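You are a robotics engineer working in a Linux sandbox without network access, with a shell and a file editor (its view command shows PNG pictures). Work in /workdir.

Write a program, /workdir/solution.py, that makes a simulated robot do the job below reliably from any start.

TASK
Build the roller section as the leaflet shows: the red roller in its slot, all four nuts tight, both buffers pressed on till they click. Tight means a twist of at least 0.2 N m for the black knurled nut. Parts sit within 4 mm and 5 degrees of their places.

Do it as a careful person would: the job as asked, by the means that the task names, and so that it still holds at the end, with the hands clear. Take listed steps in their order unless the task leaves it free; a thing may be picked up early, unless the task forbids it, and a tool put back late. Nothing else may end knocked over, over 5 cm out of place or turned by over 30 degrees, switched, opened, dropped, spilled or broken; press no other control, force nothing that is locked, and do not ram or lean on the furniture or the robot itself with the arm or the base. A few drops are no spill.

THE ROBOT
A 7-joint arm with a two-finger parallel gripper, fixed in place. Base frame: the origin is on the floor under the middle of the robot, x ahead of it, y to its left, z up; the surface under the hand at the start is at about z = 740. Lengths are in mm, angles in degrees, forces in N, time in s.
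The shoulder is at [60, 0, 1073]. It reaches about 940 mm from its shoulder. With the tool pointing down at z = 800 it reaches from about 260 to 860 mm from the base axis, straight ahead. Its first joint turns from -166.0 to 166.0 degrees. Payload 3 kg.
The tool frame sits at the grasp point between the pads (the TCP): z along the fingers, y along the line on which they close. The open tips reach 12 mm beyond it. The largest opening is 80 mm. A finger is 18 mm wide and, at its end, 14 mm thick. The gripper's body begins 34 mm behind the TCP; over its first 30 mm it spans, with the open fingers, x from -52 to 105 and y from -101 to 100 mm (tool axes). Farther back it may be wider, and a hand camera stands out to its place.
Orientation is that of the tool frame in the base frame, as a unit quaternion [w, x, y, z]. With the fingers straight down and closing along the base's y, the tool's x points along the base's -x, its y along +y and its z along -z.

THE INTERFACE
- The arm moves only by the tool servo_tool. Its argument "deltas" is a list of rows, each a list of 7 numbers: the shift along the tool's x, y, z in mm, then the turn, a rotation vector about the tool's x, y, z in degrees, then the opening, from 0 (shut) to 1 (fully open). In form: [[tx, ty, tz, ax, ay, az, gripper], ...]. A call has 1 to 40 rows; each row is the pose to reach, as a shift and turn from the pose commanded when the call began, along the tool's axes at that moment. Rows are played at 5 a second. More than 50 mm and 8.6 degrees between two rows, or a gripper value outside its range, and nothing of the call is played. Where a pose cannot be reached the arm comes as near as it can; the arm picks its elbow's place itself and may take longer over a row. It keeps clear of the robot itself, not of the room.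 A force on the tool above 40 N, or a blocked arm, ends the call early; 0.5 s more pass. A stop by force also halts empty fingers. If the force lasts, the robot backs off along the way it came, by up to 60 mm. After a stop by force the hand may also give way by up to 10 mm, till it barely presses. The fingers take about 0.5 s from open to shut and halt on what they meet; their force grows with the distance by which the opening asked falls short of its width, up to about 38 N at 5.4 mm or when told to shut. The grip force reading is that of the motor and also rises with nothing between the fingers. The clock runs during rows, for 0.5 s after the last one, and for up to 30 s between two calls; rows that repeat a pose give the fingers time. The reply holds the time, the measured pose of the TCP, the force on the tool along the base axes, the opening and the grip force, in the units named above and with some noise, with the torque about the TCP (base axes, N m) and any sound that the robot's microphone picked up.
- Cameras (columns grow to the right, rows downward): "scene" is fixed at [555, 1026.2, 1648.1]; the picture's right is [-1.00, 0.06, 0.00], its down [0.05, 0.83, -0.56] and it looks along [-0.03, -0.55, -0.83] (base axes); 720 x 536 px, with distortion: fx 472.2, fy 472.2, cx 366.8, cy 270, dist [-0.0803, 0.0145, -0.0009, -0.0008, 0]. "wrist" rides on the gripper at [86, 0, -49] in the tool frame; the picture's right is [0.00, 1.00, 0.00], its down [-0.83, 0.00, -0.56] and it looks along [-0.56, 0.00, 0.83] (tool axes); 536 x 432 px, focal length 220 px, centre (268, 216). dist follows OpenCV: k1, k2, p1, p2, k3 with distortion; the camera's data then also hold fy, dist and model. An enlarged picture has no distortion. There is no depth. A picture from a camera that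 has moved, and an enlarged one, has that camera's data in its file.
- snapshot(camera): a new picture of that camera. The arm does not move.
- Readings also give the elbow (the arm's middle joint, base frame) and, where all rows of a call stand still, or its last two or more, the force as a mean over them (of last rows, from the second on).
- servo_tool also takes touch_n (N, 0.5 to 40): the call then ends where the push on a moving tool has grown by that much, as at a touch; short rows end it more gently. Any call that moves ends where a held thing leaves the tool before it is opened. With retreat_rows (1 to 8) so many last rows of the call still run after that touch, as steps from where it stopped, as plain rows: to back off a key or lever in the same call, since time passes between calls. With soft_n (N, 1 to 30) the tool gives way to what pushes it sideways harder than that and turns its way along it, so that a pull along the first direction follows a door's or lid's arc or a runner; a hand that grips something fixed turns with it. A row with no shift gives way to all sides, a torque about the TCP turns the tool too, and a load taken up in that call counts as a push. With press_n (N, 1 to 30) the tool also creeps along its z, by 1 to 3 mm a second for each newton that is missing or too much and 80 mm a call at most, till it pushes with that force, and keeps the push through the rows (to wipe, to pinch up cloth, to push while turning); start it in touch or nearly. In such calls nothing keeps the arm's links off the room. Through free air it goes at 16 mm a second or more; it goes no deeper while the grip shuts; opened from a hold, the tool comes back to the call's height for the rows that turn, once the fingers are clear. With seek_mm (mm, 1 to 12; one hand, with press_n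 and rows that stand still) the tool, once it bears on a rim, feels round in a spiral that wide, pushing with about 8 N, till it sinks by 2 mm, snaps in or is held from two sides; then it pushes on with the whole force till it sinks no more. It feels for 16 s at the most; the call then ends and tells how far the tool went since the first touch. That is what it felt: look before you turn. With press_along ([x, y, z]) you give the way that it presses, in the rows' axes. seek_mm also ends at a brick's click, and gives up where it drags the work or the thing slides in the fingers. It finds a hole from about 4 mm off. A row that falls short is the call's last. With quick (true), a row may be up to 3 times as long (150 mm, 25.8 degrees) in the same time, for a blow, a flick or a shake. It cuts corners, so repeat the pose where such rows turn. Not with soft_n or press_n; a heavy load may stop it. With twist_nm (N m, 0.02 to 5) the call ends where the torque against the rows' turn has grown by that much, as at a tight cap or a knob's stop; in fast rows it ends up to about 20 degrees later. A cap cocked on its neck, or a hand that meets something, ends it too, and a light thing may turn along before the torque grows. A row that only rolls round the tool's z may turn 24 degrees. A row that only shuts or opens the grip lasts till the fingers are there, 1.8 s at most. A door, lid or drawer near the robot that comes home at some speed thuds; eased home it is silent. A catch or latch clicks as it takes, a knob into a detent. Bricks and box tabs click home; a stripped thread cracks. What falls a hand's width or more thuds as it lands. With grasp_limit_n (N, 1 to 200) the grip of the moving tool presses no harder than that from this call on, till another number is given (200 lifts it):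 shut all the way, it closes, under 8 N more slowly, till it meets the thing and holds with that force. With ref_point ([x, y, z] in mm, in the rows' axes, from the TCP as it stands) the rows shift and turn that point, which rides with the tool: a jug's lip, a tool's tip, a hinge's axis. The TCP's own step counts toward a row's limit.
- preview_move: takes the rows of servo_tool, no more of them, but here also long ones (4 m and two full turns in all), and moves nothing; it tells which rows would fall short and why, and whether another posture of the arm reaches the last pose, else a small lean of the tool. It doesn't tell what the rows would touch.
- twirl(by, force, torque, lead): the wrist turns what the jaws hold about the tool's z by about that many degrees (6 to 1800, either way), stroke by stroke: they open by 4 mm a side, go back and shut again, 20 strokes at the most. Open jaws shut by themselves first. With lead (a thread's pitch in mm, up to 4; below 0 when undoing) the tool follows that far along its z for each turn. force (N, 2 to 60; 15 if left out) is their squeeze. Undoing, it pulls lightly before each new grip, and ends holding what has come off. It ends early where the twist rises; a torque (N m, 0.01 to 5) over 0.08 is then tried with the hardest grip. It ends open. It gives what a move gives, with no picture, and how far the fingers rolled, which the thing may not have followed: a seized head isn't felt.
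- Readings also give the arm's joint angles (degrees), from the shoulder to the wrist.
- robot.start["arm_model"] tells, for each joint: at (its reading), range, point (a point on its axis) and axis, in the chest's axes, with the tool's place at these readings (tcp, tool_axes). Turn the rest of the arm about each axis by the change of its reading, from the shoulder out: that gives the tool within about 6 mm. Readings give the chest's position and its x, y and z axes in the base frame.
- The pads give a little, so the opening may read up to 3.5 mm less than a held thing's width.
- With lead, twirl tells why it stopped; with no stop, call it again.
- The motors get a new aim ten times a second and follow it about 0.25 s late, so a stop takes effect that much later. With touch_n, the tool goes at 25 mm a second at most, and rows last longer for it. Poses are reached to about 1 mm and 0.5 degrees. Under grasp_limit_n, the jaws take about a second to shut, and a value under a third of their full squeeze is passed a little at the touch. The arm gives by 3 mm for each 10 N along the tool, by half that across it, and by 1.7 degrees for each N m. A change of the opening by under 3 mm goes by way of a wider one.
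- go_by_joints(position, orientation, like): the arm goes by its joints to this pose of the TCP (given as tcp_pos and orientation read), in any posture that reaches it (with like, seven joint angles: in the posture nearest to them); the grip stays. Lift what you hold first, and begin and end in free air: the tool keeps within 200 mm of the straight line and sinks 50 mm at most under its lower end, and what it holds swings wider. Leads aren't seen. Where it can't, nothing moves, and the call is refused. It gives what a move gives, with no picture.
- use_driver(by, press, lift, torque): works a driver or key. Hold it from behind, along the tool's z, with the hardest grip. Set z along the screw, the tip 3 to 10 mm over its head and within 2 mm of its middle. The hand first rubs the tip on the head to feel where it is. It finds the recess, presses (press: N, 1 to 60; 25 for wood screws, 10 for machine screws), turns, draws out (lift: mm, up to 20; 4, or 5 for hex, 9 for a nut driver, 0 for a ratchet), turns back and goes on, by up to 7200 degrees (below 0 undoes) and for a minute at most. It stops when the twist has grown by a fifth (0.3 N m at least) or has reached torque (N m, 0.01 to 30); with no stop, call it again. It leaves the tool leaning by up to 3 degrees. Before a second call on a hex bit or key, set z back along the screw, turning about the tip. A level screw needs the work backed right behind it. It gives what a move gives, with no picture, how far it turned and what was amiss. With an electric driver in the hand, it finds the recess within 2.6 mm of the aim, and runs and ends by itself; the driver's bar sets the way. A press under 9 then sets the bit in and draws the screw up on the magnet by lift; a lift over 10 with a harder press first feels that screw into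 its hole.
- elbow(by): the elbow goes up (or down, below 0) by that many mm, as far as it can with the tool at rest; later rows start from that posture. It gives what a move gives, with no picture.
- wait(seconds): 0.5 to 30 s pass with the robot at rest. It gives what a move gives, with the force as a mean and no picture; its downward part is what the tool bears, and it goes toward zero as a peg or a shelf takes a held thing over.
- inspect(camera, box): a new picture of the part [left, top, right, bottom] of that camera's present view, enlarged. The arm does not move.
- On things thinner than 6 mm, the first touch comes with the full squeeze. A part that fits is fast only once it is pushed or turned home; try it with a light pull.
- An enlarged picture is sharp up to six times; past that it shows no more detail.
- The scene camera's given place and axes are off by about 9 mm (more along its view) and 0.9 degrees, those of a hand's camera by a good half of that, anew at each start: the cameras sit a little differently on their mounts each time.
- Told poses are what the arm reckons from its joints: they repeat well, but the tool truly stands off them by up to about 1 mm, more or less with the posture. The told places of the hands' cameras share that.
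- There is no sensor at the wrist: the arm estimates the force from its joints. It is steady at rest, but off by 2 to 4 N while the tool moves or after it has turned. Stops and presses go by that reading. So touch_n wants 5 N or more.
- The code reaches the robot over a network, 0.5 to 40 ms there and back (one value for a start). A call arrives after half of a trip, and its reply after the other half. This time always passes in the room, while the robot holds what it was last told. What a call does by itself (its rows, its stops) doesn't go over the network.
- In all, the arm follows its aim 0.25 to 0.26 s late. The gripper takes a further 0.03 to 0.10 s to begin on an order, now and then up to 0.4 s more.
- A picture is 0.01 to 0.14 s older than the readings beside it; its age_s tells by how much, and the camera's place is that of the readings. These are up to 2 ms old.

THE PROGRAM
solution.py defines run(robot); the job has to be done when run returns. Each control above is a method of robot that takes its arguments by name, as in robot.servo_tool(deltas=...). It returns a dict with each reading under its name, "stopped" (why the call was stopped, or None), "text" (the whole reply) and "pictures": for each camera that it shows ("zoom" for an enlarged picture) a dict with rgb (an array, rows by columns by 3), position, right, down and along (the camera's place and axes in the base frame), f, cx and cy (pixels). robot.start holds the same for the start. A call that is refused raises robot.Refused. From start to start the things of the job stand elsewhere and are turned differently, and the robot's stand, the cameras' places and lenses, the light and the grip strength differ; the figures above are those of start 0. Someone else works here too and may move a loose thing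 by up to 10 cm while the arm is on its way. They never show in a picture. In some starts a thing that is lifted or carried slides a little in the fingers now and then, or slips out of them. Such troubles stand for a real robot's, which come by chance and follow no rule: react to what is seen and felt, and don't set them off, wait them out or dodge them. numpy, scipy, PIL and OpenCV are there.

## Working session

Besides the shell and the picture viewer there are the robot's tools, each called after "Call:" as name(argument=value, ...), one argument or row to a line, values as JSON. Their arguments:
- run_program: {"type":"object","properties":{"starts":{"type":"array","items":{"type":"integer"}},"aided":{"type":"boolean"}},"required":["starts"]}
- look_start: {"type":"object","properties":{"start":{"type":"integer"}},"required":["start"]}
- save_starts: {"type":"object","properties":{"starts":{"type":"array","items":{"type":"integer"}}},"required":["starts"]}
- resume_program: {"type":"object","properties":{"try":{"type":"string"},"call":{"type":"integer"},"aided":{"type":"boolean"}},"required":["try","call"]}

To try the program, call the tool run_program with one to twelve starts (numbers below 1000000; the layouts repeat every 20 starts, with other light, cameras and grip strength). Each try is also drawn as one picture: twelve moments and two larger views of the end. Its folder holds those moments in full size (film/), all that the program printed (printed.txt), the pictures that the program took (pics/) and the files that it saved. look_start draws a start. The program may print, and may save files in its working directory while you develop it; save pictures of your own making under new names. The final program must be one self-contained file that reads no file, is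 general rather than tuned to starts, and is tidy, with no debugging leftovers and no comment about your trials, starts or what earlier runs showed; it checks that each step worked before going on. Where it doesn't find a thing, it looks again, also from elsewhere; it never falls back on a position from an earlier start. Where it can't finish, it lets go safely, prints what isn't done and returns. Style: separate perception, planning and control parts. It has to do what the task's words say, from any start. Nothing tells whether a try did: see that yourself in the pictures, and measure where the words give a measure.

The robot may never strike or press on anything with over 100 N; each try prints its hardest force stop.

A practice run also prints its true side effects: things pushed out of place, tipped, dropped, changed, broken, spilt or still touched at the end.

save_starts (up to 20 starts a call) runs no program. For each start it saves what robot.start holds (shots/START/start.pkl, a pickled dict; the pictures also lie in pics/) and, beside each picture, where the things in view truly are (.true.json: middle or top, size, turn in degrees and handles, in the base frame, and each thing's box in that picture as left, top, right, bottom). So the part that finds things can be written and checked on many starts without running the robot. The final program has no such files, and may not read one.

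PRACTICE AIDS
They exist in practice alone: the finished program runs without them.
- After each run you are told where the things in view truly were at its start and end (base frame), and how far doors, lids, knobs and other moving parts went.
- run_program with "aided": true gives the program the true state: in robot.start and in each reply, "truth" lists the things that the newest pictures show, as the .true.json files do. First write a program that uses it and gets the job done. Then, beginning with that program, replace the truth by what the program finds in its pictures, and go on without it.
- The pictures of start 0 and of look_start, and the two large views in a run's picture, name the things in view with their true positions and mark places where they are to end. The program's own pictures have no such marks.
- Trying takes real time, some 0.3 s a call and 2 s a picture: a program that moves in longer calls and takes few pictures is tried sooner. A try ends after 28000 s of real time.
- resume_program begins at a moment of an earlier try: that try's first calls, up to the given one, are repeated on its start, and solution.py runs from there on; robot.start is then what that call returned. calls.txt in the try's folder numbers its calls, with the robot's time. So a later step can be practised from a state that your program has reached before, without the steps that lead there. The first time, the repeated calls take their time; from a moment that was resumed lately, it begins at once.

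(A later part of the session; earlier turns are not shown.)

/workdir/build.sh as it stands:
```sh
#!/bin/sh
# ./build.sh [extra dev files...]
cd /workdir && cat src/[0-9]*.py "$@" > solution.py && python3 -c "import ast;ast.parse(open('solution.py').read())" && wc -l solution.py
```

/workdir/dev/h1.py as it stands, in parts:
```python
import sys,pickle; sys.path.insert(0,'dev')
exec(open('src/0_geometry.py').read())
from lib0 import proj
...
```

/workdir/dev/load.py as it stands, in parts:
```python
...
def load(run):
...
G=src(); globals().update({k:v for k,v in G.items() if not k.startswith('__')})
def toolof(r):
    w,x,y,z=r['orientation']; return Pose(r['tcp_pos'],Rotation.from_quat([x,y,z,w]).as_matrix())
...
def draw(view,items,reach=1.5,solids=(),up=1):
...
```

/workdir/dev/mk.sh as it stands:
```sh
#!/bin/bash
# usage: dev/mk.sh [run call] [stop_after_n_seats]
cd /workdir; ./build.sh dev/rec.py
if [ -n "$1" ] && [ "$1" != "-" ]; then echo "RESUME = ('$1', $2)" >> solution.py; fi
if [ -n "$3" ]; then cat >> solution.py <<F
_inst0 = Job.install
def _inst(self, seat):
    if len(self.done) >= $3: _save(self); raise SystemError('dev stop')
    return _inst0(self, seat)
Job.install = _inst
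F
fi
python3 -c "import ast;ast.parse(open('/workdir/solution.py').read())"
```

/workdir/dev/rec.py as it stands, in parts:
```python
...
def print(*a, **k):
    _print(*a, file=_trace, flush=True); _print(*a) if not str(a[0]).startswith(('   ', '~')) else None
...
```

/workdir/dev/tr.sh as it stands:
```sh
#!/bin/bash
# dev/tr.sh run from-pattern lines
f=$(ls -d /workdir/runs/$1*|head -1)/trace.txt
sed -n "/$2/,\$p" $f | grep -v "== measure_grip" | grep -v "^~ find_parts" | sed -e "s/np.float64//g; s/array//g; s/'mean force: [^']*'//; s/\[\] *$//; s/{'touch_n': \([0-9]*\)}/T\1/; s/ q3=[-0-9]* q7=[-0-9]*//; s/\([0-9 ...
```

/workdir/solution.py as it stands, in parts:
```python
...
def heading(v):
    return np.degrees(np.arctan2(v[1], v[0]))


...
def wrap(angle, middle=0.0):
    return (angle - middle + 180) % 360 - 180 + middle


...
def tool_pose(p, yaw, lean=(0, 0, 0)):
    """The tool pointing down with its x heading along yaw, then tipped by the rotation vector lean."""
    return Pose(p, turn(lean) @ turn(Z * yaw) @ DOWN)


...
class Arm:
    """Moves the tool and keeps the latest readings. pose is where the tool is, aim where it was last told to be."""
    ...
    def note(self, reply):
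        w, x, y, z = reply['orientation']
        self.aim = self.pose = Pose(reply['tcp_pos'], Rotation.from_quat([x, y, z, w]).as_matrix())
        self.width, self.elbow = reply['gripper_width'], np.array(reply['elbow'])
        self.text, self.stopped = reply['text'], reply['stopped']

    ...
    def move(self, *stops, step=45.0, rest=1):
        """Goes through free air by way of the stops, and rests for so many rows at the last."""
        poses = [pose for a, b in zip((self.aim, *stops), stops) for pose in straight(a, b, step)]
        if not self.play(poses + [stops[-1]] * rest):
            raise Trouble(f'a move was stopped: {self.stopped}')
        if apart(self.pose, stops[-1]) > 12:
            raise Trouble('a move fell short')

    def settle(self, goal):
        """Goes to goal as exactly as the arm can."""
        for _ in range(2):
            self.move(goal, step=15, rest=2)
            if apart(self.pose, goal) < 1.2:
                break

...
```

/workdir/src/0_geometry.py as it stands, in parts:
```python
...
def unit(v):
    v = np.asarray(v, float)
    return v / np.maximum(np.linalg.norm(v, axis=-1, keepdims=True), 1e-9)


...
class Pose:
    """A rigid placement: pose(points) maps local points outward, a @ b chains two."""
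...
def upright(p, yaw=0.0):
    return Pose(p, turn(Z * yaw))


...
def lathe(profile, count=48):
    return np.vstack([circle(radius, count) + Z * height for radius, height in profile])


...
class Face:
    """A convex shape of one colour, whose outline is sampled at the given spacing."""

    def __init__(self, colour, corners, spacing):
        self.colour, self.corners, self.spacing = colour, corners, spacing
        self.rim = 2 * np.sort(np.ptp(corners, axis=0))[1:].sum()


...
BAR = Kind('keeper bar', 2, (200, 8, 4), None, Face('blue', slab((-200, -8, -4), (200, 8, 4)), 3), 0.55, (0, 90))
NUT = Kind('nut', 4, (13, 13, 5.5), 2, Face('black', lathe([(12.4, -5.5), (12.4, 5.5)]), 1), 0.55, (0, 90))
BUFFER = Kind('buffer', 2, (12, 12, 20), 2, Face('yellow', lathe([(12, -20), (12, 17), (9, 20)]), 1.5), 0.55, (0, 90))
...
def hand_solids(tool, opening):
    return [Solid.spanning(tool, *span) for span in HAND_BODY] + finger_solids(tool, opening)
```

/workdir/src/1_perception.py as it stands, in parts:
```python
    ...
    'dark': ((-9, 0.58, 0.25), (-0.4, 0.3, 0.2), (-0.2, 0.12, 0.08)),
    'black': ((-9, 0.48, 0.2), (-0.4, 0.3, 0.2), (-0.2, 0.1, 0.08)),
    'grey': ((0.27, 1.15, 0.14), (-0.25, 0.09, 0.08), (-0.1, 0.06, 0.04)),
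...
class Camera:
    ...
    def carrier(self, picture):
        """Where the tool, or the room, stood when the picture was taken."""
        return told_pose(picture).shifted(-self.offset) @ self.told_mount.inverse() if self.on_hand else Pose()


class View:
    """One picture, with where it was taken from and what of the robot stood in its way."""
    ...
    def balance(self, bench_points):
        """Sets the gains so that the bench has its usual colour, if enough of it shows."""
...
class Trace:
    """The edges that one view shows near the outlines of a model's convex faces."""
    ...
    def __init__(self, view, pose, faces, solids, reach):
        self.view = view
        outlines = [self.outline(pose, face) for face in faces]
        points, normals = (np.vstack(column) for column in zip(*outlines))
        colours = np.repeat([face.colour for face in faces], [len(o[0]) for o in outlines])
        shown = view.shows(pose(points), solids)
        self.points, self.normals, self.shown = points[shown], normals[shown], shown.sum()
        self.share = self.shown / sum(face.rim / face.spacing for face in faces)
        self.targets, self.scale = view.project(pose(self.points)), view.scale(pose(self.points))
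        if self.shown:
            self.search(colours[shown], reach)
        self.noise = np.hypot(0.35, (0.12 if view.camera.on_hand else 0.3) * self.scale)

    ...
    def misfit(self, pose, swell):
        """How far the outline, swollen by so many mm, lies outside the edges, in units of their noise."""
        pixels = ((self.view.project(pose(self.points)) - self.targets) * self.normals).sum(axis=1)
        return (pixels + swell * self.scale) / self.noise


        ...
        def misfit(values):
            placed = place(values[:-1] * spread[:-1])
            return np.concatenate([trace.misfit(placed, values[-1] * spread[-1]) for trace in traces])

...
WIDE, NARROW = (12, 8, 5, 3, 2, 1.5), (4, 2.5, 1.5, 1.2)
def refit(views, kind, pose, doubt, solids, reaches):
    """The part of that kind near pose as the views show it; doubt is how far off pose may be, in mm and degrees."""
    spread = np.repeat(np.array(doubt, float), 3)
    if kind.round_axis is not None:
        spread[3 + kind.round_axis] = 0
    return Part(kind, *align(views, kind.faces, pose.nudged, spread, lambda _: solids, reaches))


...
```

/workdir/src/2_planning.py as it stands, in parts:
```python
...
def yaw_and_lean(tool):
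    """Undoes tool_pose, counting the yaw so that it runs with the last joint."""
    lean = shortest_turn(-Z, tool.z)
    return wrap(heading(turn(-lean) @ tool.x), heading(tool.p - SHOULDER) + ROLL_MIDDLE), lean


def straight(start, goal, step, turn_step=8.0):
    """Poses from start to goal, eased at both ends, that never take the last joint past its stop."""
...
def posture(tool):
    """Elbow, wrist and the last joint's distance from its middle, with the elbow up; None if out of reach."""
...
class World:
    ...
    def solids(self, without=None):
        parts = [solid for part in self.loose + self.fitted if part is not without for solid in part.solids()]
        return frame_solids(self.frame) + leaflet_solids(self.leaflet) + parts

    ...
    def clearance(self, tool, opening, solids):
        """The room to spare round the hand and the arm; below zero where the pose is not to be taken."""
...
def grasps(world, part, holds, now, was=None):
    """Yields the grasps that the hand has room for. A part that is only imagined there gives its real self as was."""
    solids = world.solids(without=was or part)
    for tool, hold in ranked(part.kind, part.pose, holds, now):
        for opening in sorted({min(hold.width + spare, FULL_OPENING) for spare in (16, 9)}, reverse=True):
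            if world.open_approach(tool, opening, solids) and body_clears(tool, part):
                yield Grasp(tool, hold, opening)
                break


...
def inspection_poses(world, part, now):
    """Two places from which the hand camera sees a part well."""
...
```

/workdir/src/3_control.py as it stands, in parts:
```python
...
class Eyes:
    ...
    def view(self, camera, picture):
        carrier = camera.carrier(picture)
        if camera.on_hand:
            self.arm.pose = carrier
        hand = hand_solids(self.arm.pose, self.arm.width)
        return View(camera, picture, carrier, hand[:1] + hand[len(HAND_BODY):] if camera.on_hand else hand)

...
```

```bash
cd /workdir/dev; cat >> load.py <<'E'

class _U(pickle.Unpickler):
    def persistent_load(s,n): return None if n=='REC' else G[n]
def state(run,n=None):
    "the Job's dict as saved at call n (default the last)"
    run=run if '/' in run else glob.glob(f'/workdir/runs/{run}*')[0]
    fs={int(f.split('_')[-1][:-4]):f for f in glob.glob(run+'/state_*.pkl')}
    n=max(k for k in fs if n is None or k<=n)
    import types
    return types.SimpleNamespace(**_U(open(fs[n],'rb')).load())
def replay(run,n=None):
    "state, views by call number (with the run's own calibration), log"
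    st=state(run,n); log=load(run); cams={'scene':st.eyes.scene,'wrist':st.eyes.wrist}
    rd=run if '/' in run else glob.glob(f'/workdir/runs/{run}*')[0]
    D={}; last=log[0][2]; tool=toolof(last)
    for i,(n,kw,r) in enumerate(log):
        if 'tcp_pos' in r: last=r; tool=toolof(r)
        if n in('snapshot','inspect'):
            cam=cams[kw['camera']]; pic=list(r['pictures'].values())[0]
            if cam.on_hand: tool=cam.carrier(pic)
            hs=hand_solids(tool,last['gripper_width'])
            v=View(cam,pic,cam.carrier(pic), [hs[0]]+hs[-6:] if cam.name=='wrist' else hs)
            v.file=pic['file']; v.zoom=n=='inspect'; v.i=i; v.tool=tool
            if n=='snapshot': v.balance(st.eyes.bench)
            D[i]=v
    return st,D,log
def sheet(ims,out='/tmp/a.png',cols=3,size=(536,432)):
    ims=[cv2.resize(i,size,interpolation=cv2.INTER_AREA) for i in ims]
    while len(ims)%cols: ims.append(0*ims[0])
    cv2.imwrite(out,np.vstack([np.hstack(ims[k:k+cols]) for k in range(0,len(ims),cols)]))
E
cat > p5.py <<'E'
from load import *
st,D,log=replay('011')
n=upright((754.2,217.4,753.7))
sheet([draw(D[i],[(n,NUT.faces)],2) for i in (262,264,275)])
E
python3 p5.py
```

```text
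(no output)
```

View /tmp/a.png

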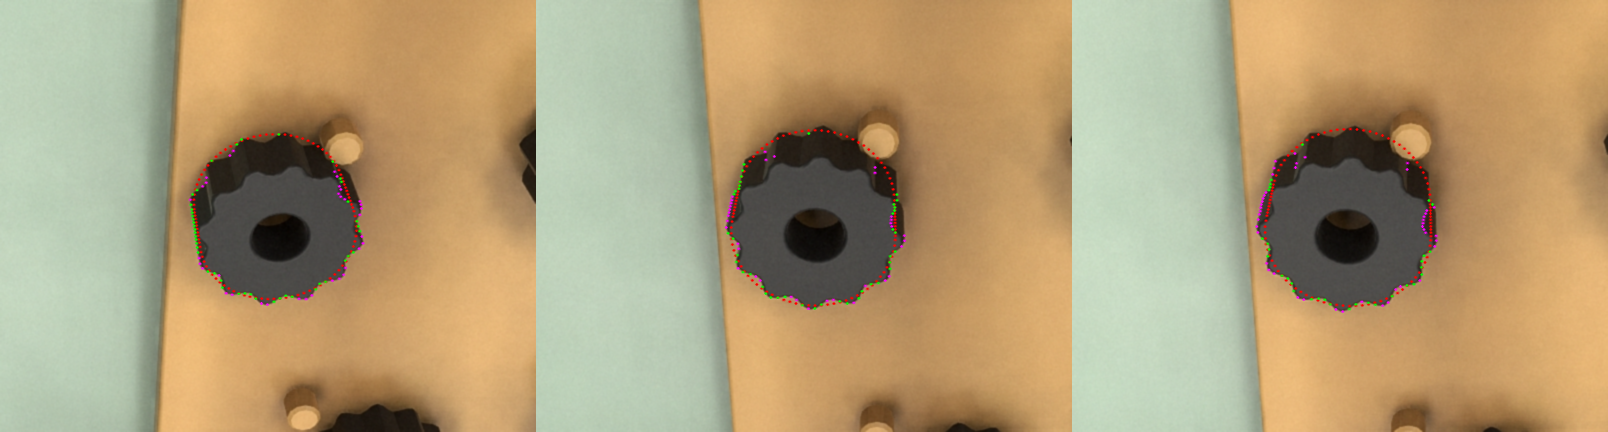

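```bash
cd /workdir; python3 - <<'E'
p='src/0_geometry.py'; s=open(p).read()
s=s.replace('''    """A convex shape of one colour, whose outline is sampled at the given spacing."""

    def __init__(self, colour, corners, spacing):
        self.colour, self.corners, self.spacing = colour, corners, spacing
''','''    """A convex shape of one colour, whose outline is sampled at the given spacing and may be ragged."""

    def __init__(self, colour, corners, spacing, ragged=0.12):
        self.colour, self.corners, self.spacing, self.ragged = colour, corners, spacing, ragged
''')
s=s.replace("Face('black', lathe([(12.4, -5.5), (12.4, 5.5)]), 1)","Face('black', lathe([(12.4, -5.5), (12.4, 5.5)]), 1, 0.35)")
open(p,'w').write(s)
p='src/1_perception.py'; s=open(p).read()
s=s.replace("self.noise = np.hypot(0.35, (0.12 if view.camera.on_hand else 0.3) * self.scale)","self.noise = np.hypot(0.35, max(faces[0].ragged, 0 if view.camera.on_hand else 0.3) * self.scale)")
s=s.replace("'black': ((-9, 0.48, 0.2), (-0.4, 0.3, 0.2), (-0.2, 0.1, 0.08)),","'black': ((-9, 0.48, 0.2), (-0.4, 0.65, 0.2), (-0.2, 0.12, 0.08)),")
open(p,'w').write(s)
E
cd dev; cat > p5.py <<'E'
from load import *
st,D,log=replay('011')
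n=upright((754.2,217.4,753.7))
zs=[i for i,v in D.items() if v.zoom and i>260]; print(zs)
for R,H in ((12.4,5.5),(12.5,6),(12.5,5),(12.6,5.5),(12.6,6)):
  NUT.faces[0].corners=lathe([(R,-H),(R,H)]); ims=[]
  for a,b in zip(zs[::2],zs[1::2]):
    f=refit([D[a],D[b]],NUT,upright((754,218,755)),(5,4),[],WIDE); 
    e=np.concatenate([ (lambda t:t.misfit(f.pose,0)*t.noise/t.scale)(Trace(v,f.pose,NUT.faces,[],1.5)) for v in (D[a],D[b])])
    if a<300: print(R,H,f.pose.p,f.pose.z,'%.2f'%f.seen,'%.2f %.2f'%(e.mean(),e.std()))
    ims.append(draw(D[a],[(f.pose,NUT.faces)],1.5))
# peg top by triangulation
def ray(v,px): 
    d=np.append((np.array(px)-v.centre)/v.focal,1); return v.pose.p,unit(v.pose.R@d)
def tri(rs):
    A=sum(np.eye(3)-np.outer(d,d) for o,d in rs); b=sum((np.eye(3)-np.outer(d,d))@o for o,d in rs); return np.linalg.solve(A,b)
print(tri([ray(D[262],(344,147)),ray(D[264],(878-536,140))]),tri([ray(D[262],(280,236)),ray(D[264],(816-536,235))]))
im=cv2.imread(D[270].file)
sheet(ims[:2]+[im[100:316,150:418]])
E
python3 p5.py
```

```text
[262, 264, 273, 275, 285, 287, 297, 299, 309, 311, 321, 323, 334, 336, 346, 348]
12.4 5.5 [754.24 217.05 754.71] [0.04 0.02 1.  ] 0.99 -0.20 0.64
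12.4 5.5 [754.65 216.57 755.64] [0.02 0.   1.  ] 1.00 -0.14 0.63
12.4 5.5 [754.43 217.   754.63] [0.03 0.01 1.  ] 1.00 -0.22 0.63
12.4 5.5 [754.41 217.11 754.22] [0.03 0.   1.  ] 1.00 -0.24 0.63
12.5 6 [754.22 217.27 754.19] [0.04 0.03 1.  ] 0.99 -0.01 0.69
12.5 6 [754.53 217.13 754.63] [0.   0.03 1.  ] 1.00 0.02 0.67
12.5 6 [754.38 217.49 753.86] [0.02 0.02 1.  ] 0.99 -0.06 0.67
12.5 6 [754.35 217.57 753.4 ] [0.01 0.02 1.  ] 0.99 -0.07 0.68
12.5 5 [754.15 216.81 755.21] [0.04 0.02 1.  ] 1.00 -0.22 0.56
12.5 5 [754.54 216.41 755.93] [0.02 0.   1.  ] 1.00 -0.15 0.55
12.5 5 [754.38 216.98 754.99] [0.03 0.01 1.  ] 1.00 -0.23 0.57
12.5 5 [754.27 216.86 754.83] [0.04 0.02 1.  ] 0.99 -0.22 0.55
12.6 5.5 [754.17 217.04 754.75] [0.04 0.03 1.  ] 1.00 -0.02 0.61
12.6 5.5 [754.52 216.66 755.45] [0.02 0.01 1.  ] 1.00 0.05 0.59
12.6 5.5 [754.35 217.28 754.21] [0.02 0.   1.  ] 1.00 -0.07 0.61
12.6 5.5 [754.33 217.28 753.97] [0.02 0.   1.  ] 1.00 -0.07 0.61
12.6 6 [754.23 217.44 754.03] [0.03 0.02 1.  ] 1.00 0.07 0.69
12.6 6 [754.53 217.13 754.62] [0.   0.02 1.  ] 1.00 0.11 0.66
12.6 6 [754.34 217.75 753.43] [0.01 0.01 1.  ] 0.99 0.01 0.68
12.6 6 [754.33 217.45 753.58] [0.02 0.01 1.  ] 1.00 0.02 0.67
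[744.47 203.86 754.34] [753.75 217.29 759.18]
```

View /tmp/a.png

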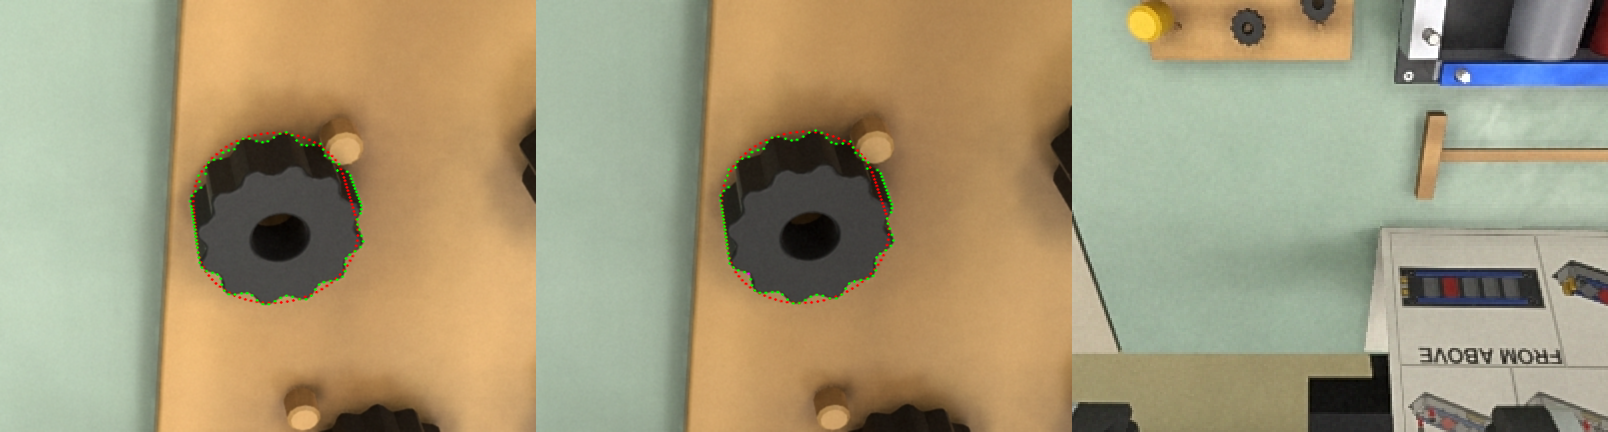

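```bash
cd /workdir; python3 - <<'E'
p='src/0_geometry.py'; s=open(p).read()
s=s.replace("lathe([(12.4, -5.5), (12.4, 5.5)])","lathe([(12.6, -5.5), (12.6, 5.5)])")
open(p,'w').write(s)
p='src/2_planning.py'; s=open(p).read()
s=s.replace("for spare in (16, 9)}","for spare in ((7,) if part.kind is NUT else (16, 9))}")
open(p,'w').write(s)
E
dev/mk.sh 011_start1 260; sed -n 258,263p runs/011_start1/calls.txt | cut -c1-150
```

```text
1514 solution.py
258 358.9 s inspect
259 358.9 s inspect
260 359.0 s inspect
261 362.0 s servo_tool
262 362.0 s inspect
263 363.2 s servo_tool
```

Call:
resume_program(
  try="011_start1",
  call=260,
)

```text
start 1: the program ran to its end; ended at 888 s after 84 calls; force stops 0; side effects: none; picture: runs/012_start1/film.png
truly, at the start (base frame, mm): grey drum roller middle [555.0, -428.0, 770.0], turned 90.0 degrees; grey drum roller middle [555.0, -292.0, 770.0], turned 90.0 degrees; grey drum roller middle [705.0, -464.0, 770.0], turned 90.0 degrees; red brake roller middle [555.0, -360.0, 770.0], turned 90.0 degrees; grey drum roller middle [705.0, -396.0, 770.0], turned 90.0 degrees; blue keeper bar middle [591.0, 23.0, 758.0], turned 87.0 degrees; blue keeper bar middle [535.0, 29.0, 758.0], turned 88.0 degrees; black knurled nut middle [754.0, 217.0, 753.0], turned 85.0 degrees; black knurled nut middle [729.0, 274.0, 753.0], turned 95.0 degrees; yellow end buffer middle [758.0, 325.0, 768.0], turned 81.0 degrees; black knurled nut middle [702.0, 206.0, 753.0], turned 91.0 degrees; black knurled nut middle [685.0, 260.0, 753.0], turned 90.0 degrees; yellow end buffer middle [692.0, 330.0, 768.0], turned 83.0 degrees; leaflet middle [392.0, -70.0, 873.0], turned 89.0 degrees
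truly, at the end (base frame, mm): grey drum roller middle [705.0, 43.0, 782.0], turned 90.0 degrees; grey drum roller middle [705.0, -85.0, 782.0], turned 90.0 degrees; grey drum roller middle [705.0, -213.0, 782.0], turned 90.0 degrees; red brake roller middle [705.0, -21.0, 782.0], turned 90.0 degrees; grey drum roller middle [705.0, -149.0, 782.0], turned 90.0 degrees; blue keeper bar middle [750.0, -85.0, 790.0], turned 90.0 degrees; blue keeper bar middle [659.0, -85.0, 791.0], turned 90.0 degrees; black knurled nut middle [750.0, -271.0, 800.0], turned 66.0 degrees; black knurled nut middle [750.0, 101.0, 801.0], turned 156.0 degrees; yellow end buffer middle [758.0, 325.0, 768.0], turned 81.0 degrees; black knurled nut middle [737.0, 234.0, 753.0], turned 90.0 degrees; black knurled nut middle [685.0, 260.0, 753.0], turned 90.0 degrees; yellow end buffer middle [692.0, 330.0, 768.0], turned 83.0 degrees
nut 2: nut 2 did not come tight
nut 2: the nut is not where it was
nut 2: there is no clear way for the arm
nut 2: there is no clear way for the arm
nut 2: there is no clear way for the arm
nut 2: there is no clear way for the arm
nut 2: there is no clear way for the arm
nut 2: there is no clear way for the arm
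Stopped: nut 2 could not be fitted
real time 317.49032044410706
```

```bash
cd /workdir; dev/tr.sh 012 "fetch nut 1" 125 330| grep -v "^~ \(keeper\|buffer\)"
```

```text
~ == fetch nut 1 real 0
~ plan_pick None (0.0s)
~ plan_pick tool [754.45 217.88 766.86] yaw/lean ((270.03), ([-0., 0., 0.])) open 33 w 26 (0.1s)
 #1 servo n=11 p=[787.5, 202.6, 870.9] F=[0.0, -1.2, -2.4] w=79.9 t=361.9 
 #3 servo n=6 p=[744.2, 217.5, 869.0] F=[0.9, -0.6, -0.8] w=79.9 t=363.8 
~ measure nut [754.27 217.24 754.1 ] x[-0. 1. -0.] z[0. 0. 1.] seen 1.00 (0.0s)
~ plan_pick tool [754.27 217.24 766.6 ] yaw/lean ((270.03), ([-0., 0., 0.])) open 33 w 26 (0.1s)
 #5 servo n=3 p=[753.8, 216.9, 836.3] F=[0.6, -1.4, -0.9] w=79.9 t=365.1 
 #7 servo n=6 T10 p=[753.8, 216.9, 794.8] F=[0.6, -0.1, 0.9] w=32.6 t=367.7 
 #8 servo n=3 p=[753.8, 217.2, 790.7] F=[0.4, -0.1, 0.8] w=32.6 t=368.8 
 #9 servo n=10 T7 p=[754.0, 217.1, 766.3] F=[-1.5, 1.1, 1.0] w=32.6 t=371.3 
 #10 servo n=3 p=[754.1, 217.2, 766.3] F=[-1.2, 1.4, 0.5] w=25.2 t=372.7 
 #11 servo n=6 p=[753.9, 217.1, 791.1] F=[-0.6, 0.2, -1.6] w=25.2 t=374.4 
 #12 servo n=6 p=[753.8, 217.2, 850.8] F=[-0.1, -0.1, -2.2] w=25.2 t=376.1 
~ == place nut 1 real 10
 #13 servo n=21 p=[751.2, -270.7, 866.4] F=[-0.9, 0.3, -1.6] w=25.2 t=381.1 
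 #14 servo n=7 p=[750.4, -270.9, 831.4] F=[-1.4, 0.7, -0.6] w=25.2 t=383.0 
~ measure_grip (([ 0.58, 0.4 , 11.64]), ([ 0.28, -0.62, 0. ]), 'part', ([ 749.99, -271.48, 819.89]))
 #17 servo n=3 p=[751.2, -270.3, 830.4] F=[-1.7, 0.2, -0.7] w=25.2 t=384.3 
 #18 servo n=3 p=[751.2, -270.3, 830.5] F=[-1.5, 0.4, -0.7] w=25.2 t=385.4 
 #19 servo n=11 T6 p=[750.8, -270.5, 822.6] F=[0.1, -0.2, 1.3] w=25.2 t=388.0 ["stopped in row 10: the force on the tool changed by as much as was asked; the commanded pose now lies on the row's line, as far along as the tool got"]
 #20 servo n=8 {'press_n': 8, 'press_along': [0.00, -0.00, 0.99], 'seek_mm': 4} p=[749.9, -270.7, 819.2] F=[0.5, -0.9, 1.1] w=25.2 t=399.3 [, 'the tool went since the first touch: [-0.1, 0.1, -0.5]', 'stopped in row 8: it sank and bears again, or is held from two sides; the commanded pose is now the measured one']
 #21 servo n=3 p=[749.9, -270.7, 819.2] F=[0.6, -0.8, 0.2] w=35.4 t=400.6 
 #22 servo n=10 p=[749.9, -270.4, 879.0] F=[1.2, 0.6, -1.3] w=35.4 t=403.2 
~ check nut 1 [-0.23 -0.61 1.59] [ 2.21 -0.57 0. ] 0.95
~ == tighten nut 1 real 28
 #25 servo n=3 p=[750.1, -270.4, 848.0] F=[1.4, 0.2, 0.4] w=35.4 t=404.5 
 #26 servo n=6 p=[750.2, -270.5, 832.1] F=[0.1, -0.2, 2.4] w=38.1 t=406.2 
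 #27 servo n=8 T7 p=[749.7, -270.8, 817.9] F=[0.7, 0.0, -1.6] w=38.1 t=408.3 
 #28 twirl n=0 {'by': 1440, 'force': 15, 'torque': 0.32, 'lead': (1.25)} p=[750.0, -270.6, 814.1] F=[2.7, -12.1, -5.6] w=40.5 t=470.8 [, 'fingers rolled: 1130.0', 'strokes: 7']
 #29 twirl n=0 {'by': 1440, 'force': 15, 'torque': 0.32, 'lead': (1.25)} p=[750.1, -270.6, 811.5] F=[3.9, -11.6, -5.3] w=40.5 t=530.3 [, 'fingers rolled: 900.0', 'strokes: 6']
 #30 twirl n=0 {'by': 1440, 'force': 15, 'torque': 0.32, 'lead': (1.25)} p=[750.0, -271.1, 812.0] F=[0.7, 0.2, -3.2] w=40.5 t=598.3 [, 'fingers rolled: 473.0', 'strokes: 8', 'stopped: the twist at the wrist rose to the torque asked for']
 #31 servo n=10 p=[749.9, -271.5, 871.8] F=[0.0, 0.4, -4.9] w=40.5 t=600.9 
~ check nut 1 [ 0.01 -0.42 0.43] [ 0.72 0.35 -0. ] 0.94
~ state 293
~ == fetch nut 2 real 145
~ plan_pick None (0.0s)
~ plan_pick tool [729.15 275.38 766.73] yaw/lean ((270.03), ([-0., 0., 0.])) open 33 w 26 (0.1s)
 #34 servo n=16 p=[763.1, 256.8, 870.2] F=[0.7, -1.8, -2.0] w=79.9 t=605.0 
 #35 elbow n=0 {'by': 6.07} p=[763.1, 256.9, 870.0] F=[0.4, -0.9, -2.5] w=79.9 t=605.9 
 #37 servo n=6 p=[719.0, 275.3, 869.5] F=[1.7, 0.1, -2.1] w=79.9 t=607.9 
~ measure nut [728.92 273.62 755.88] x[-0. 1. -0.] z[-0. 0. 1.] seen 1.00 (0.0s)
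~ plan_pick tool [728.92 273.62 768.38] yaw/lean ((270.03), ([-0., -0., 0.])) open 33 w 26 (0.1s)
 #39 servo n=3 p=[728.6, 273.6, 837.9] F=[0.0, 0.3, -2.3] w=79.9 t=609.2 
 #41 servo n=6 T10 p=[728.5, 273.8, 796.8] F=[-0.6, -0.1, 0.6] w=32.6 t=611.8 
 #42 servo n=3 p=[728.7, 273.5, 792.6] F=[0.1, 0.0, 0.4] w=32.6 t=612.9 
 #43 servo n=10 T7 p=[729.2, 273.8, 768.1] F=[0.2, -0.2, 0.1] w=32.6 t=615.4 
 #44 servo n=3 p=[728.7, 273.8, 768.3] F=[0.9, -0.3, -0.4] w=25.2 t=616.8 
 #45 servo n=6 p=[728.8, 274.2, 793.2] F=[-0.1, 0.3, -2.4] w=25.2 t=618.5 
 #46 servo n=6 p=[728.8, 274.1, 853.5] F=[0.0, -0.9, -1.5] w=25.2 t=620.2 
~ == place nut 2 real 159
 #47 servo n=10 p=[750.4, 100.7, 865.8] F=[0.2, 0.0, -0.7] w=25.2 t=622.9 
 #48 servo n=7 p=[750.0, 101.6, 831.0] F=[0.1, -1.3, -0.1] w=25.2 t=624.8 
~ measure_grip (([-0.02, -0.18, 13.86]), ([ 0.38, -0.54, 0. ]), 'part', ([750.21, 101.36, 817.22]))
 #51 servo n=3 p=[750.0, 101.6, 832.3] F=[0.7, -1.2, -1.3] w=25.2 t=626.1 
 #52 servo n=11 T6 p=[749.6, 100.8, 821.9] F=[0.2, -0.5, 1.7] w=25.2 t=628.6 ["stopped in row 10: the force on the tool changed by as much as was asked; the commanded pose now lies on the row's line, as far along as the tool got"]
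 #53 servo n=3 p=[749.6, 100.9, 821.9] F=[0.2, -0.1, 1.5] w=35.0 t=630.0 
 #54 servo n=10 p=[749.7, 101.5, 882.6] F=[0.2, 1.1, -0.2] w=35.0 t=632.5 
~ check nut 2 [-0.13 -0.4 1.13] [ 1.01 -1.02 0. ] 0.97
~ == tighten nut 2 real 172
 #57 servo n=3 p=[749.1, 102.3, 848.1] F=[-0.1, 0.6, 0.3] w=35.0 t=633.9 
 #58 servo n=6 p=[749.4, 101.6, 832.8] F=[-0.1, 1.6, 1.8] w=38.1 t=635.6 
 #59 servo n=8 T7 p=[749.6, 101.5, 818.1] F=[0.0, 0.0, 0.2] w=38.1 t=637.7 
 #60 twirl n=0 {'by': 1440, 'force': 15, 'torque': 0.32, 'lead': (1.25)} p=[749.8, 101.4, 816.8] F=[2.5, -11.8, -4.4] w=40.5 t=700.1 [, 'fingers rolled: 741.0', 'strokes: 8']
 #61 twirl n=0 {'by': 1440, 'force': 15, 'torque': 0.32, 'lead': (1.25)} p=[749.8, 101.4, 815.4] F=[3.4, -11.2, -5.1] w=40.5 t=764.5 [, 'fingers rolled: 480.0', 'strokes: 8']
 #62 twirl n=0 {'by': 1440, 'force': 15, 'torque': 0.32, 'lead': (1.25)} p=[749.8, 101.1, 815.4] F=[3.1, -10.7, -4.3] w=40.1 t=829.4 [, 'fingers rolled: 539.0', 'strokes: 8']
 #63 twirl n=0 {'by': 1440, 'force': 15, 'torque': 0.32, 'lead': (1.25)} p=[766.1, 107.8, 816.2] F=[2.3, -3.2, -1.9] w=18.4 t=851.6 [, 'fingers rolled: 0.0', 'strokes: 0', 'stopped: the grip shut on nothing']
 #64 servo n=10 p=[765.1, 107.8, 875.9] F=[0.6, -3.9, -3.8] w=18.4 t=854.1 
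nut 2: nut 2 did not come tight
~ == recover real 290
~ state 324
~ == fetch nut 2 real 290
~ plan_pick None (0.0s)
~ plan_pick tool [702.31 206.37 766.79] yaw/lean ((225.03), ([-0., 0., 0.])) open 33 w 26 (0.1s)
 #65 servo n=13 p=[781.8, 204.9, 869.2] F=[0.3, -1.0, -0.8] w=79.6 t=857.4 
 #67 servo n=6 p=[691.9, 206.0, 869.8] F=[0.6, -0.6, -1.9] w=79.6 t=859.2 
~ measure nut [702.1 205.21 755.04] x[-0. 1. -0.] z[0. 0. 1.] seen 1.00 (0.0s)
~ plan_pick tool [702.1 205.21 767.54] yaw/lean ((225.03), ([-0., 0., 0.])) open 33 w 26 (0.1s)
 #69 servo n=10 p=[701.6, 205.1, 837.4] F=[1.1, -2.5, -1.5] w=79.6 t=862.0 
 #71 servo n=6 T10 p=[701.8, 204.8, 795.3] F=[0.2, 0.2, 1.1] w=33.3 t=864.6 
 #72 servo n=3 p=[702.0, 204.6, 791.3] F=[0.1, -0.1, 1.2] w=33.3 t=865.7 
 #73 servo n=9 T7 p=[702.1, 205.2, 767.7] F=[0.3, -0.7, 0.1] w=33.3 t=868.0 
 #74 servo n=3 p=[702.1, 205.2, 767.7] F=[0.4, -0.6, 0.0] w=0.0 t=869.4 
 #75 servo n=3 p=[702.1, 205.2, 767.7] F=[0.4, -0.6, 0.0] w=33.0 t=870.7 
 #76 servo n=7 p=[701.9, 205.3, 837.9] F=[-0.6, -0.8, -2.7] w=33.0 t=872.6 
nut 2: the nut is not where it was
~ == recover real 300
 #77 servo n=7 T25 p=[701.9, 205.1, 869.9] F=[1.0, 0.6, -0.3] w=33.0 t=874.9 
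~ state 337
~ == fetch nut 2 real 301
~ == survey real 301
 #78 servo n=24 p=[714.8, -85.2, 1081.0] F=[-0.4, 5.5, 2.2] w=33.0 t=880.3 
 #80 servo n=10 p=[734.7, -348.2, 1080.8] F=[-1.0, 5.2, 1.9] w=33.0 t=882.9 
 #82 servo n=17 p=[654.2, 212.0, 1079.3] F=[-0.8, 4.4, 2.4] w=33.0 t=886.9 
~ find_leaflet (([486.7 , -71.59, 743.34]), (89.07)) (1.4s)
~ nut [684.77 260.92 754.84] x[ 0. 0.99 -0.13] z[-0.02 0.13 0.99] seen 0.99
~ nut [736.99 234.47 754.91] x[ 0. 0.99 -0.1 ] z[-0.04 0.1 0.99] seen 0.99
~ nut [763.83 -57.2 758.26] x[-0.01 1. -0. ] z[0.99 0.01 0.1 ] seen 0.69 (2.8s)
~ plan_pick None (0.0s)
~ plan_pick tool [736.99 234.47 767.41] yaw/lean ((330.03), ([ 0., 0., -0.])) open 33 w 26 (0.1s)
nut 2: there is no clear way for the arm
~ == recover real 316
~ state 344
~ == fetch nut 2 real 316
~ plan_pick None (0.0s)
~ plan_pick tool [736.99 234.47 767.41] yaw/lean ((330.03), ([ 0., 0., -0.])) open 33 w 26 (0.1s)
nut 2: there is no clear way for the arm
~ == recover real 316
~ state 344
~ == fetch nut 2 real 316
~ plan_pick None (0.0s)
~ plan_pick tool [736.99 234.47 767.41] yaw/lean ((330.03), ([ 0., 0., -0.])) open 33 w 26 (0.1s)
nut 2: there is no clear way for the arm
~ == recover real 316
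~ state 344
~ == fetch nut 2 real 316
~ plan_pick None (0.0s)
~ plan_pick tool [736.99 234.47 767.41] yaw/lean ((330.03), ([ 0., 0., -0.])) open 33 w 26 (0.1s)
nut 2: there is no clear way for the arm
~ == recover real 317
~ state 344
~ == fetch nut 2 real 317
~ plan_pick None (0.0s)
```

View /workdir/runs/012_start1/film.png

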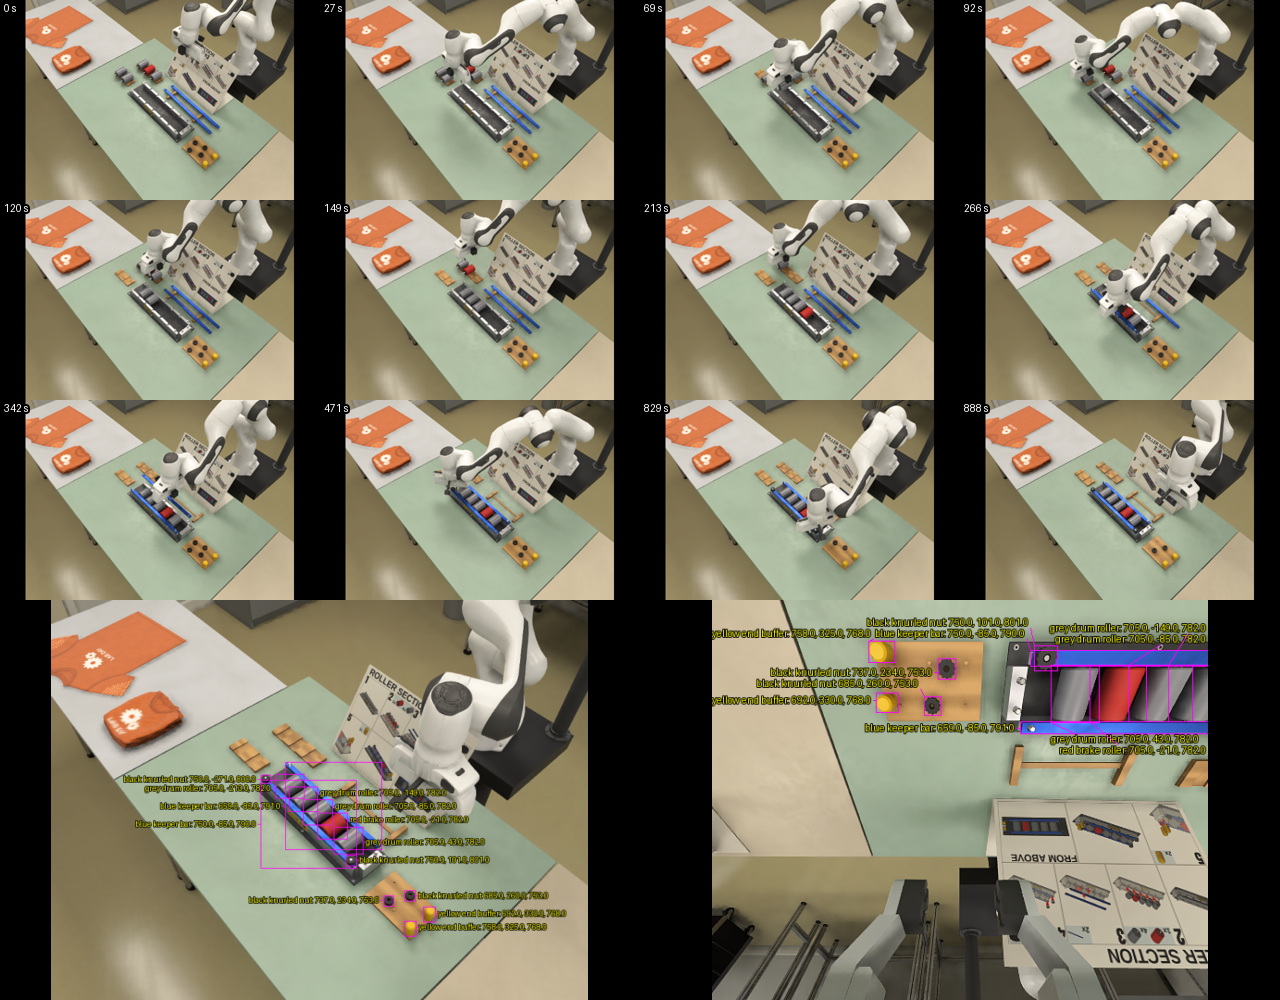

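```bash
cd /workdir/dev; cat > p6.py <<'E'
from load import *
st=state('012'); w=st.world
part=[p for p in w.loose if p.kind is NUT]; 
for p in part:
    ps=inspection_poses(w,p,st.arm.pose); print(p.pose.p,[(q.p,yaw_and_lean(q)[0],w.clearance(q,80,w.solids())) for q in ps])
print(st.arm.pose.p,yaw_and_lean(st.arm.pose),w.clearance(st.arm.pose,80,w.solids()))
g=inspection_poses(w,part[1],st.arm.pose)[0]
for t in straight(st.arm.pose,Pose((*g.p[:2],1080),g.R),25): print(t.p,posture(t) and posture(t)[2],w.clearance(t,80,w.solids()))
log=pickle.load(open('/workdir/runs/012_start1/log.pkl','rb'))
for i,(n,kw,r) in enumerate(log):
    if 'moment' in r and i<66: print(i,n,r['moment'],r['force'],r['joint angles'][6],r['gripper_force'],np.round(yaw_and_lean(toolof(r))[0]))
print(log[63][2]['text'])
E
python3 p6.py
```

```text
[684.77 260.92 754.84] [(array([764.76, 259.62, 870.02]), np.float64(270.0319723909371), np.float64(87.4065517301316)), (array([674.77, 261.08, 869.82]), np.float64(270.031972390937), np.float64(85.18281860058798))]
[736.99 234.47 754.91] [(array([816.98, 233.17, 870.09]), np.float64(270.0319723909371), np.float64(68.22934031895579)), (array([726.99, 234.63, 869.88]), np.float64(270.031972390937), np.float64(92.86746685090039))]
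[763.83 -57.2  758.26] [(array([843.82, -58.49, 873.44]), np.float64(270.0319723909371), np.float64(73.10330703494077)), (array([753.83, -57.04, 873.24]), np.float64(270.0319723909371), np.float64(56.87906446175273))]
[ 654.15  212.1  1079.65] (np.float64(359.86817008422145), array([-0.15, -0.17,  0.  ])) 206.95223148615537
[ 657.54  212.54 1079.65] 113.28857241238052 206.47446051454148
[ 667.72  213.85 1079.68] 107.87820905147248 204.36213322863517
[ 681.28  215.61 1079.71] 100.65473092180764 201.36531904503784
[ 694.85  217.37 1079.74] 93.42073921841973 197.49569050732345
[ 708.42  219.12 1079.76] 86.17676328946618 193.1538523024248
[ 721.99  220.88 1079.79] 78.9232868255641 187.53316939131253
[ 735.56  222.64 1079.82] 71.66074966913294 181.1456404094801
[ 749.13  224.39 1079.85] 64.38954827151434 173.10554213472423
[ 762.7   226.15 1079.88] 57.11003440945433 163.06850380159582
[ 776.27  227.9  1079.91] 49.822512937430474 150.0294376717695
[ 789.84  229.66 1079.94] None -inf
[ 803.41  231.42 1079.97] None -inf
[ 813.58  232.73 1079.99] None -inf
[ 816.98  233.17 1080.  ] None -inf
0 start [0.03, 0.16, -0.09] [1.0, -0.5, -1.4] -105.1 0.1 270.0
1 servo_tool [0.22, -0.04, 0.0] [0.0, -1.2, -2.4] -80.4 0.1 270.0
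3 servo_tool [-0.01, 0.08, -0.01] [0.9, -0.6, -0.8] -78.7 0.2 270.0
5 servo_tool [0.12, 0.17, -0.07] [0.6, -1.4, -0.9] -80.0 0.0 270.0
7 servo_tool [0.02, 0.02, 0.09] [0.6, -0.1, 0.9] -80.1 0.0 270.0
8 servo_tool [0.02, -0.07, 0.07] [0.4, -0.1, 0.8] -80.1 0.0 270.0
9 servo_tool [-0.22, -0.07, -0.02] [-1.5, 1.1, 1.0] -80.1 0.0 270.0
10 servo_tool [-0.17, -0.08, -0.03] [-1.2, 1.4, 0.5] -80.1 26.0 270.0
11 servo_tool [-0.08, -0.02, 0.0] [-0.6, 0.2, -1.6] -79.8 26.1 270.0
12 servo_tool [-0.07, 0.0, -0.06] [-0.1, -0.1, -2.2] -79.1 25.7 270.0
13 servo_tool [-0.04, -0.1, 0.0] [-0.9, 0.3, -1.6] -119.3 25.7 270.0
14 servo_tool [-0.06, -0.08, 0.13] [-1.4, 0.7, -0.6] -120.1 26.0 270.0
17 servo_tool [0.01, -0.1, 0.03] [-1.7, 0.2, -0.7] -120.4 25.9 270.0
18 servo_tool [0.02, -0.09, 0.04] [-1.5, 0.4, -0.7] -120.4 26.0 270.0
19 servo_tool [0.02, -0.06, -0.05] [0.1, -0.2, 1.3] -120.4 25.9 270.0
20 servo_tool [-0.01, 0.12, -0.05] [0.5, -0.9, 1.1] -120.1 25.7 270.0
21 servo_tool [-0.02, 0.05, -0.07] [0.6, -0.8, 0.2] -120.1 0.0 270.0
22 servo_tool [-0.18, 0.04, -0.06] [1.2, 0.6, -1.3] -119.3 0.1 270.0
25 servo_tool [-0.11, 0.11, -0.12] [1.4, 0.2, 0.4] -119.4 0.0 270.0
26 servo_tool [-0.05, 0.06, 0.09] [0.1, -0.2, 2.4] -119.5 0.0 270.0
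27 servo_tool [-0.13, 0.01, -0.02] [0.7, 0.0, -1.6] -119.5 0.1 270.0
28 twirl [1.25, -0.18, -0.67] [2.7, -12.1, -5.6] 105.4 0.1 39.0
29 twirl [1.36, -0.15, -0.77] [3.9, -11.6, -5.3] 107.5 0.0 39.0
30 twirl [-0.19, 0.11, -0.16] [0.7, 0.2, -3.2] -108.7 0.0 275.0
31 servo_tool [0.04, -0.14, -0.24] [0.0, 0.4, -4.9] -109.2 0.0 275.0
34 servo_tool [0.24, -0.02, -0.09] [0.7, -1.8, -2.0] -61.4 0.0 270.0
35 elbow [0.16, -0.02, -0.16] [0.4, -0.9, -2.5] -62.4 0.0 270.0
37 servo_tool [0.03, 0.13, -0.15] [1.7, 0.1, -2.1] -58.8 0.1 270.0
39 servo_tool [-0.02, -0.12, -0.23] [0.0, 0.3, -2.3] -59.1 0.1 270.0
41 servo_tool [-0.06, 0.01, 0.08] [-0.6, -0.1, 0.6] -58.7 0.2 270.0
42 servo_tool [-0.21, 0.08, 0.02] [0.1, 0.0, 0.4] -58.4 0.1 270.0
43 servo_tool [0.24, -0.05, 0.16] [0.2, -0.2, 0.1] -58.2 0.1 270.0
44 servo_tool [0.23, 0.05, 0.13] [0.9, -0.3, -0.4] -58.8 26.2 270.0
45 servo_tool [0.22, -0.08, -0.03] [-0.1, 0.3, -2.4] -58.9 26.3 270.0
46 servo_tool [0.17, -0.03, -0.09] [0.0, -0.9, -1.5] -59.5 25.8 270.0
47 servo_tool [0.22, -0.02, 0.12] [0.2, 0.0, -0.7] -73.4 26.6 270.0
48 servo_tool [0.35, 0.06, 0.06] [0.1, -1.3, -0.1] -72.9 26.1 270.0
51 servo_tool [0.35, 0.06, 0.14] [0.7, -1.2, -1.3] -73.9 26.2 270.0
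52 servo_tool [-0.02, -0.05, 0.05] [0.2, -0.5, 1.7] -73.8 25.9 270.0
53 servo_tool [0.05, -0.09, 0.02] [0.2, -0.1, 1.5] -73.8 0.0 270.0
54 servo_tool [-0.25, -0.01, -0.18] [0.2, 1.1, -0.2] -74.6 0.1 270.0
57 servo_tool [-0.11, -0.05, -0.06] [-0.1, 0.6, 0.3] -73.0 0.0 270.0
58 servo_tool [-0.11, -0.08, -0.02] [-0.1, 1.6, 1.8] -72.9 0.1 270.0
59 servo_tool [-0.15, 0.19, -0.16] [0.0, 0.0, 0.2] -72.7 0.0 270.0
60 twirl [1.19, -0.1, -0.79] [2.5, -11.8, -4.4] 108.5 0.0 69.0
61 twirl [0.97, -0.1, -0.76] [3.4, -11.2, -5.1] 108.5 0.0 69.0
62 twirl [1.15, -0.1, -0.63] [3.1, -10.7, -4.3] 109.2 0.2 68.0
63 twirl [0.36, -0.02, -0.27] [2.3, -3.2, -1.9] -9.4 13.2 201.0
64 servo_tool [0.2, -0.03, -0.29] [0.6, -3.9, -3.8] -9.7 0.0 201.0
65 servo_tool [-0.06, 0.18, -0.04] [0.3, -1.0, -0.8] -66.3 0.1 270.0
clock: 851.6
tcp_pos: [766.1, 107.8, 816.2]
orientation: [0.0, -0.184, 0.983, -0.003]
force: [2.3, -3.2, -1.9]
mean force: [2.47, -3.44, -2.15]
moment: [0.36, -0.02, -0.27]
gripper_width: 18.4
gripper_force: 13.2
joint angles: [4.7, 47.7, 4.9, 85.4, -5.4, 47.0, -9.4]
elbow: [348.1, 31.0, 1225.0]
chest position: [-0.1, 0.0, 1073.0]
chest axes: [[1.0, 0.0, 0.0], [0.0, 1.0, 0.0], [0.0, 0.0, 1.0]]
fingers rolled: 0.0
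strokes: 0
stopped: the grip shut on nothing
```

```bash
cd /workdir; sed -n '312,320p' runs/012_start1/calls.txt; cd dev; python3 - <<'E'
import pickle,numpy as np
out=[]
for run in ('010_start1','011_start1'):
    log=pickle.load(open(f'/workdir/runs/{run}/log.pkl','rb')); q0=None
    for n,kw,r in log:
        if 'moment' in r:
            q=r['joint angles'][6]
            if q0 is not None and abs(q-q0)>8 and r['tcp_pos'][2]>850: out.append((q,np.sign(q-q0),r['moment'][2]))
            q0=q
out=np.array(out)
for lo in range(-170,30,20):
    print(lo,[ (s,np.round(out[(out[:,0]>=lo)&(out[:,0]<lo+20)&(out[:,1]==s),2],2).tolist()[:7]) for s in (1,-1)])
E
```

```text
312 628.6 s servo_tool
313 630.0 s servo_tool
314 632.5 s servo_tool
315 632.5 s inspect
316 632.6 s inspect
317 633.9 s servo_tool
318 635.6 s servo_tool
319 637.7 s servo_tool
320 700.1 s twirl
-170 [(1, []), (-1, [0.27, 0.35, 0.13, 0.08, 0.13, 0.29, 0.39])]
-150 [(1, [0.02, 0.19, -0.17]), (-1, [0.11, 0.06, 0.07, -0.03])]
-130 [(1, [0.28, 0.19, 0.36, 0.05, 0.07, 0.3, 0.2]), (-1, [-0.04, 0.07, -0.08, -0.24, -0.25])]
-110 [(1, [-0.01, 0.04, 0.08, -0.1, -0.18, 0.12, 0.0]), (-1, [-0.08, -0.06, 0.25])]
-90 [(1, [-0.05, -0.01, 0.03, 0.05, 0.08]), (-1, [0.31, 0.17, 0.0, -0.07, -0.04, 0.05])]
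-70 [(1, []), (-1, [])]
-50 [(1, [-0.12, -0.13]), (-1, [])]
-30 [(1, [-0.4]), (-1, [])]
-10 [(1, [0.01, -0.33, -0.44, 0.04, -0.23, -0.3, -0.11]), (-1, [])]
10 [(1, []), (-1, [])]
```

```bash
cd /workdir; cat src/[0-3]*.py > solution.py; cat >> solution.py <<'E'
def run(robot):
    arm=Arm(robot); out=open('trace.txt','w')
    def srv(tag,rows,**k):
        r=robot.servo_tool(deltas=rows,**k); arm.note(r)
        print(tag,r['clock'],r['tcp_pos'],r['force'],r['moment'],r['gripper_width'],r['gripper_force'],r['joint angles'][2],r['joint angles'][6],r['stopped'],file=out,flush=True); return r
    p=arm.pose.p.copy()
    arm.opening=33
    arm.move(tool_pose((749.7,101.3,830),335)); arm.settle(tool_pose((749.7,101.3,818.5),335))
    o=32/80
    for k in range(15):
        srv('close',[[0,0,0,0,0,0,0]]*3)
        q0=arm.pose
        r=srv('turn ',[[0,0,0,0,0,24*j,0] for j in range(1,8)]+[[0,0,0,0,0,168,0]],twist_nm=0.5)
        went=wrap(heading(q0.x)-heading(arm.pose.x),150)
        if r['stopped']: srv('rest ',[[0,0,0,0,0,0,0]]*3)
        srv('open ',[[0,0,0,0,0,0,o]]*3)
        n=int(np.ceil(went/23.9))
        srv('back ',[[0,0,0,0,0,-went*j/n,o] for j in range(1,n+1)]+[[0,0,went/360*1.25,0,0,-went,o]])
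        print(k,went,file=out)
    srv('up',[[0,0,-30,0,0,0,o]]*2)
E
```

```text
(no output)
```

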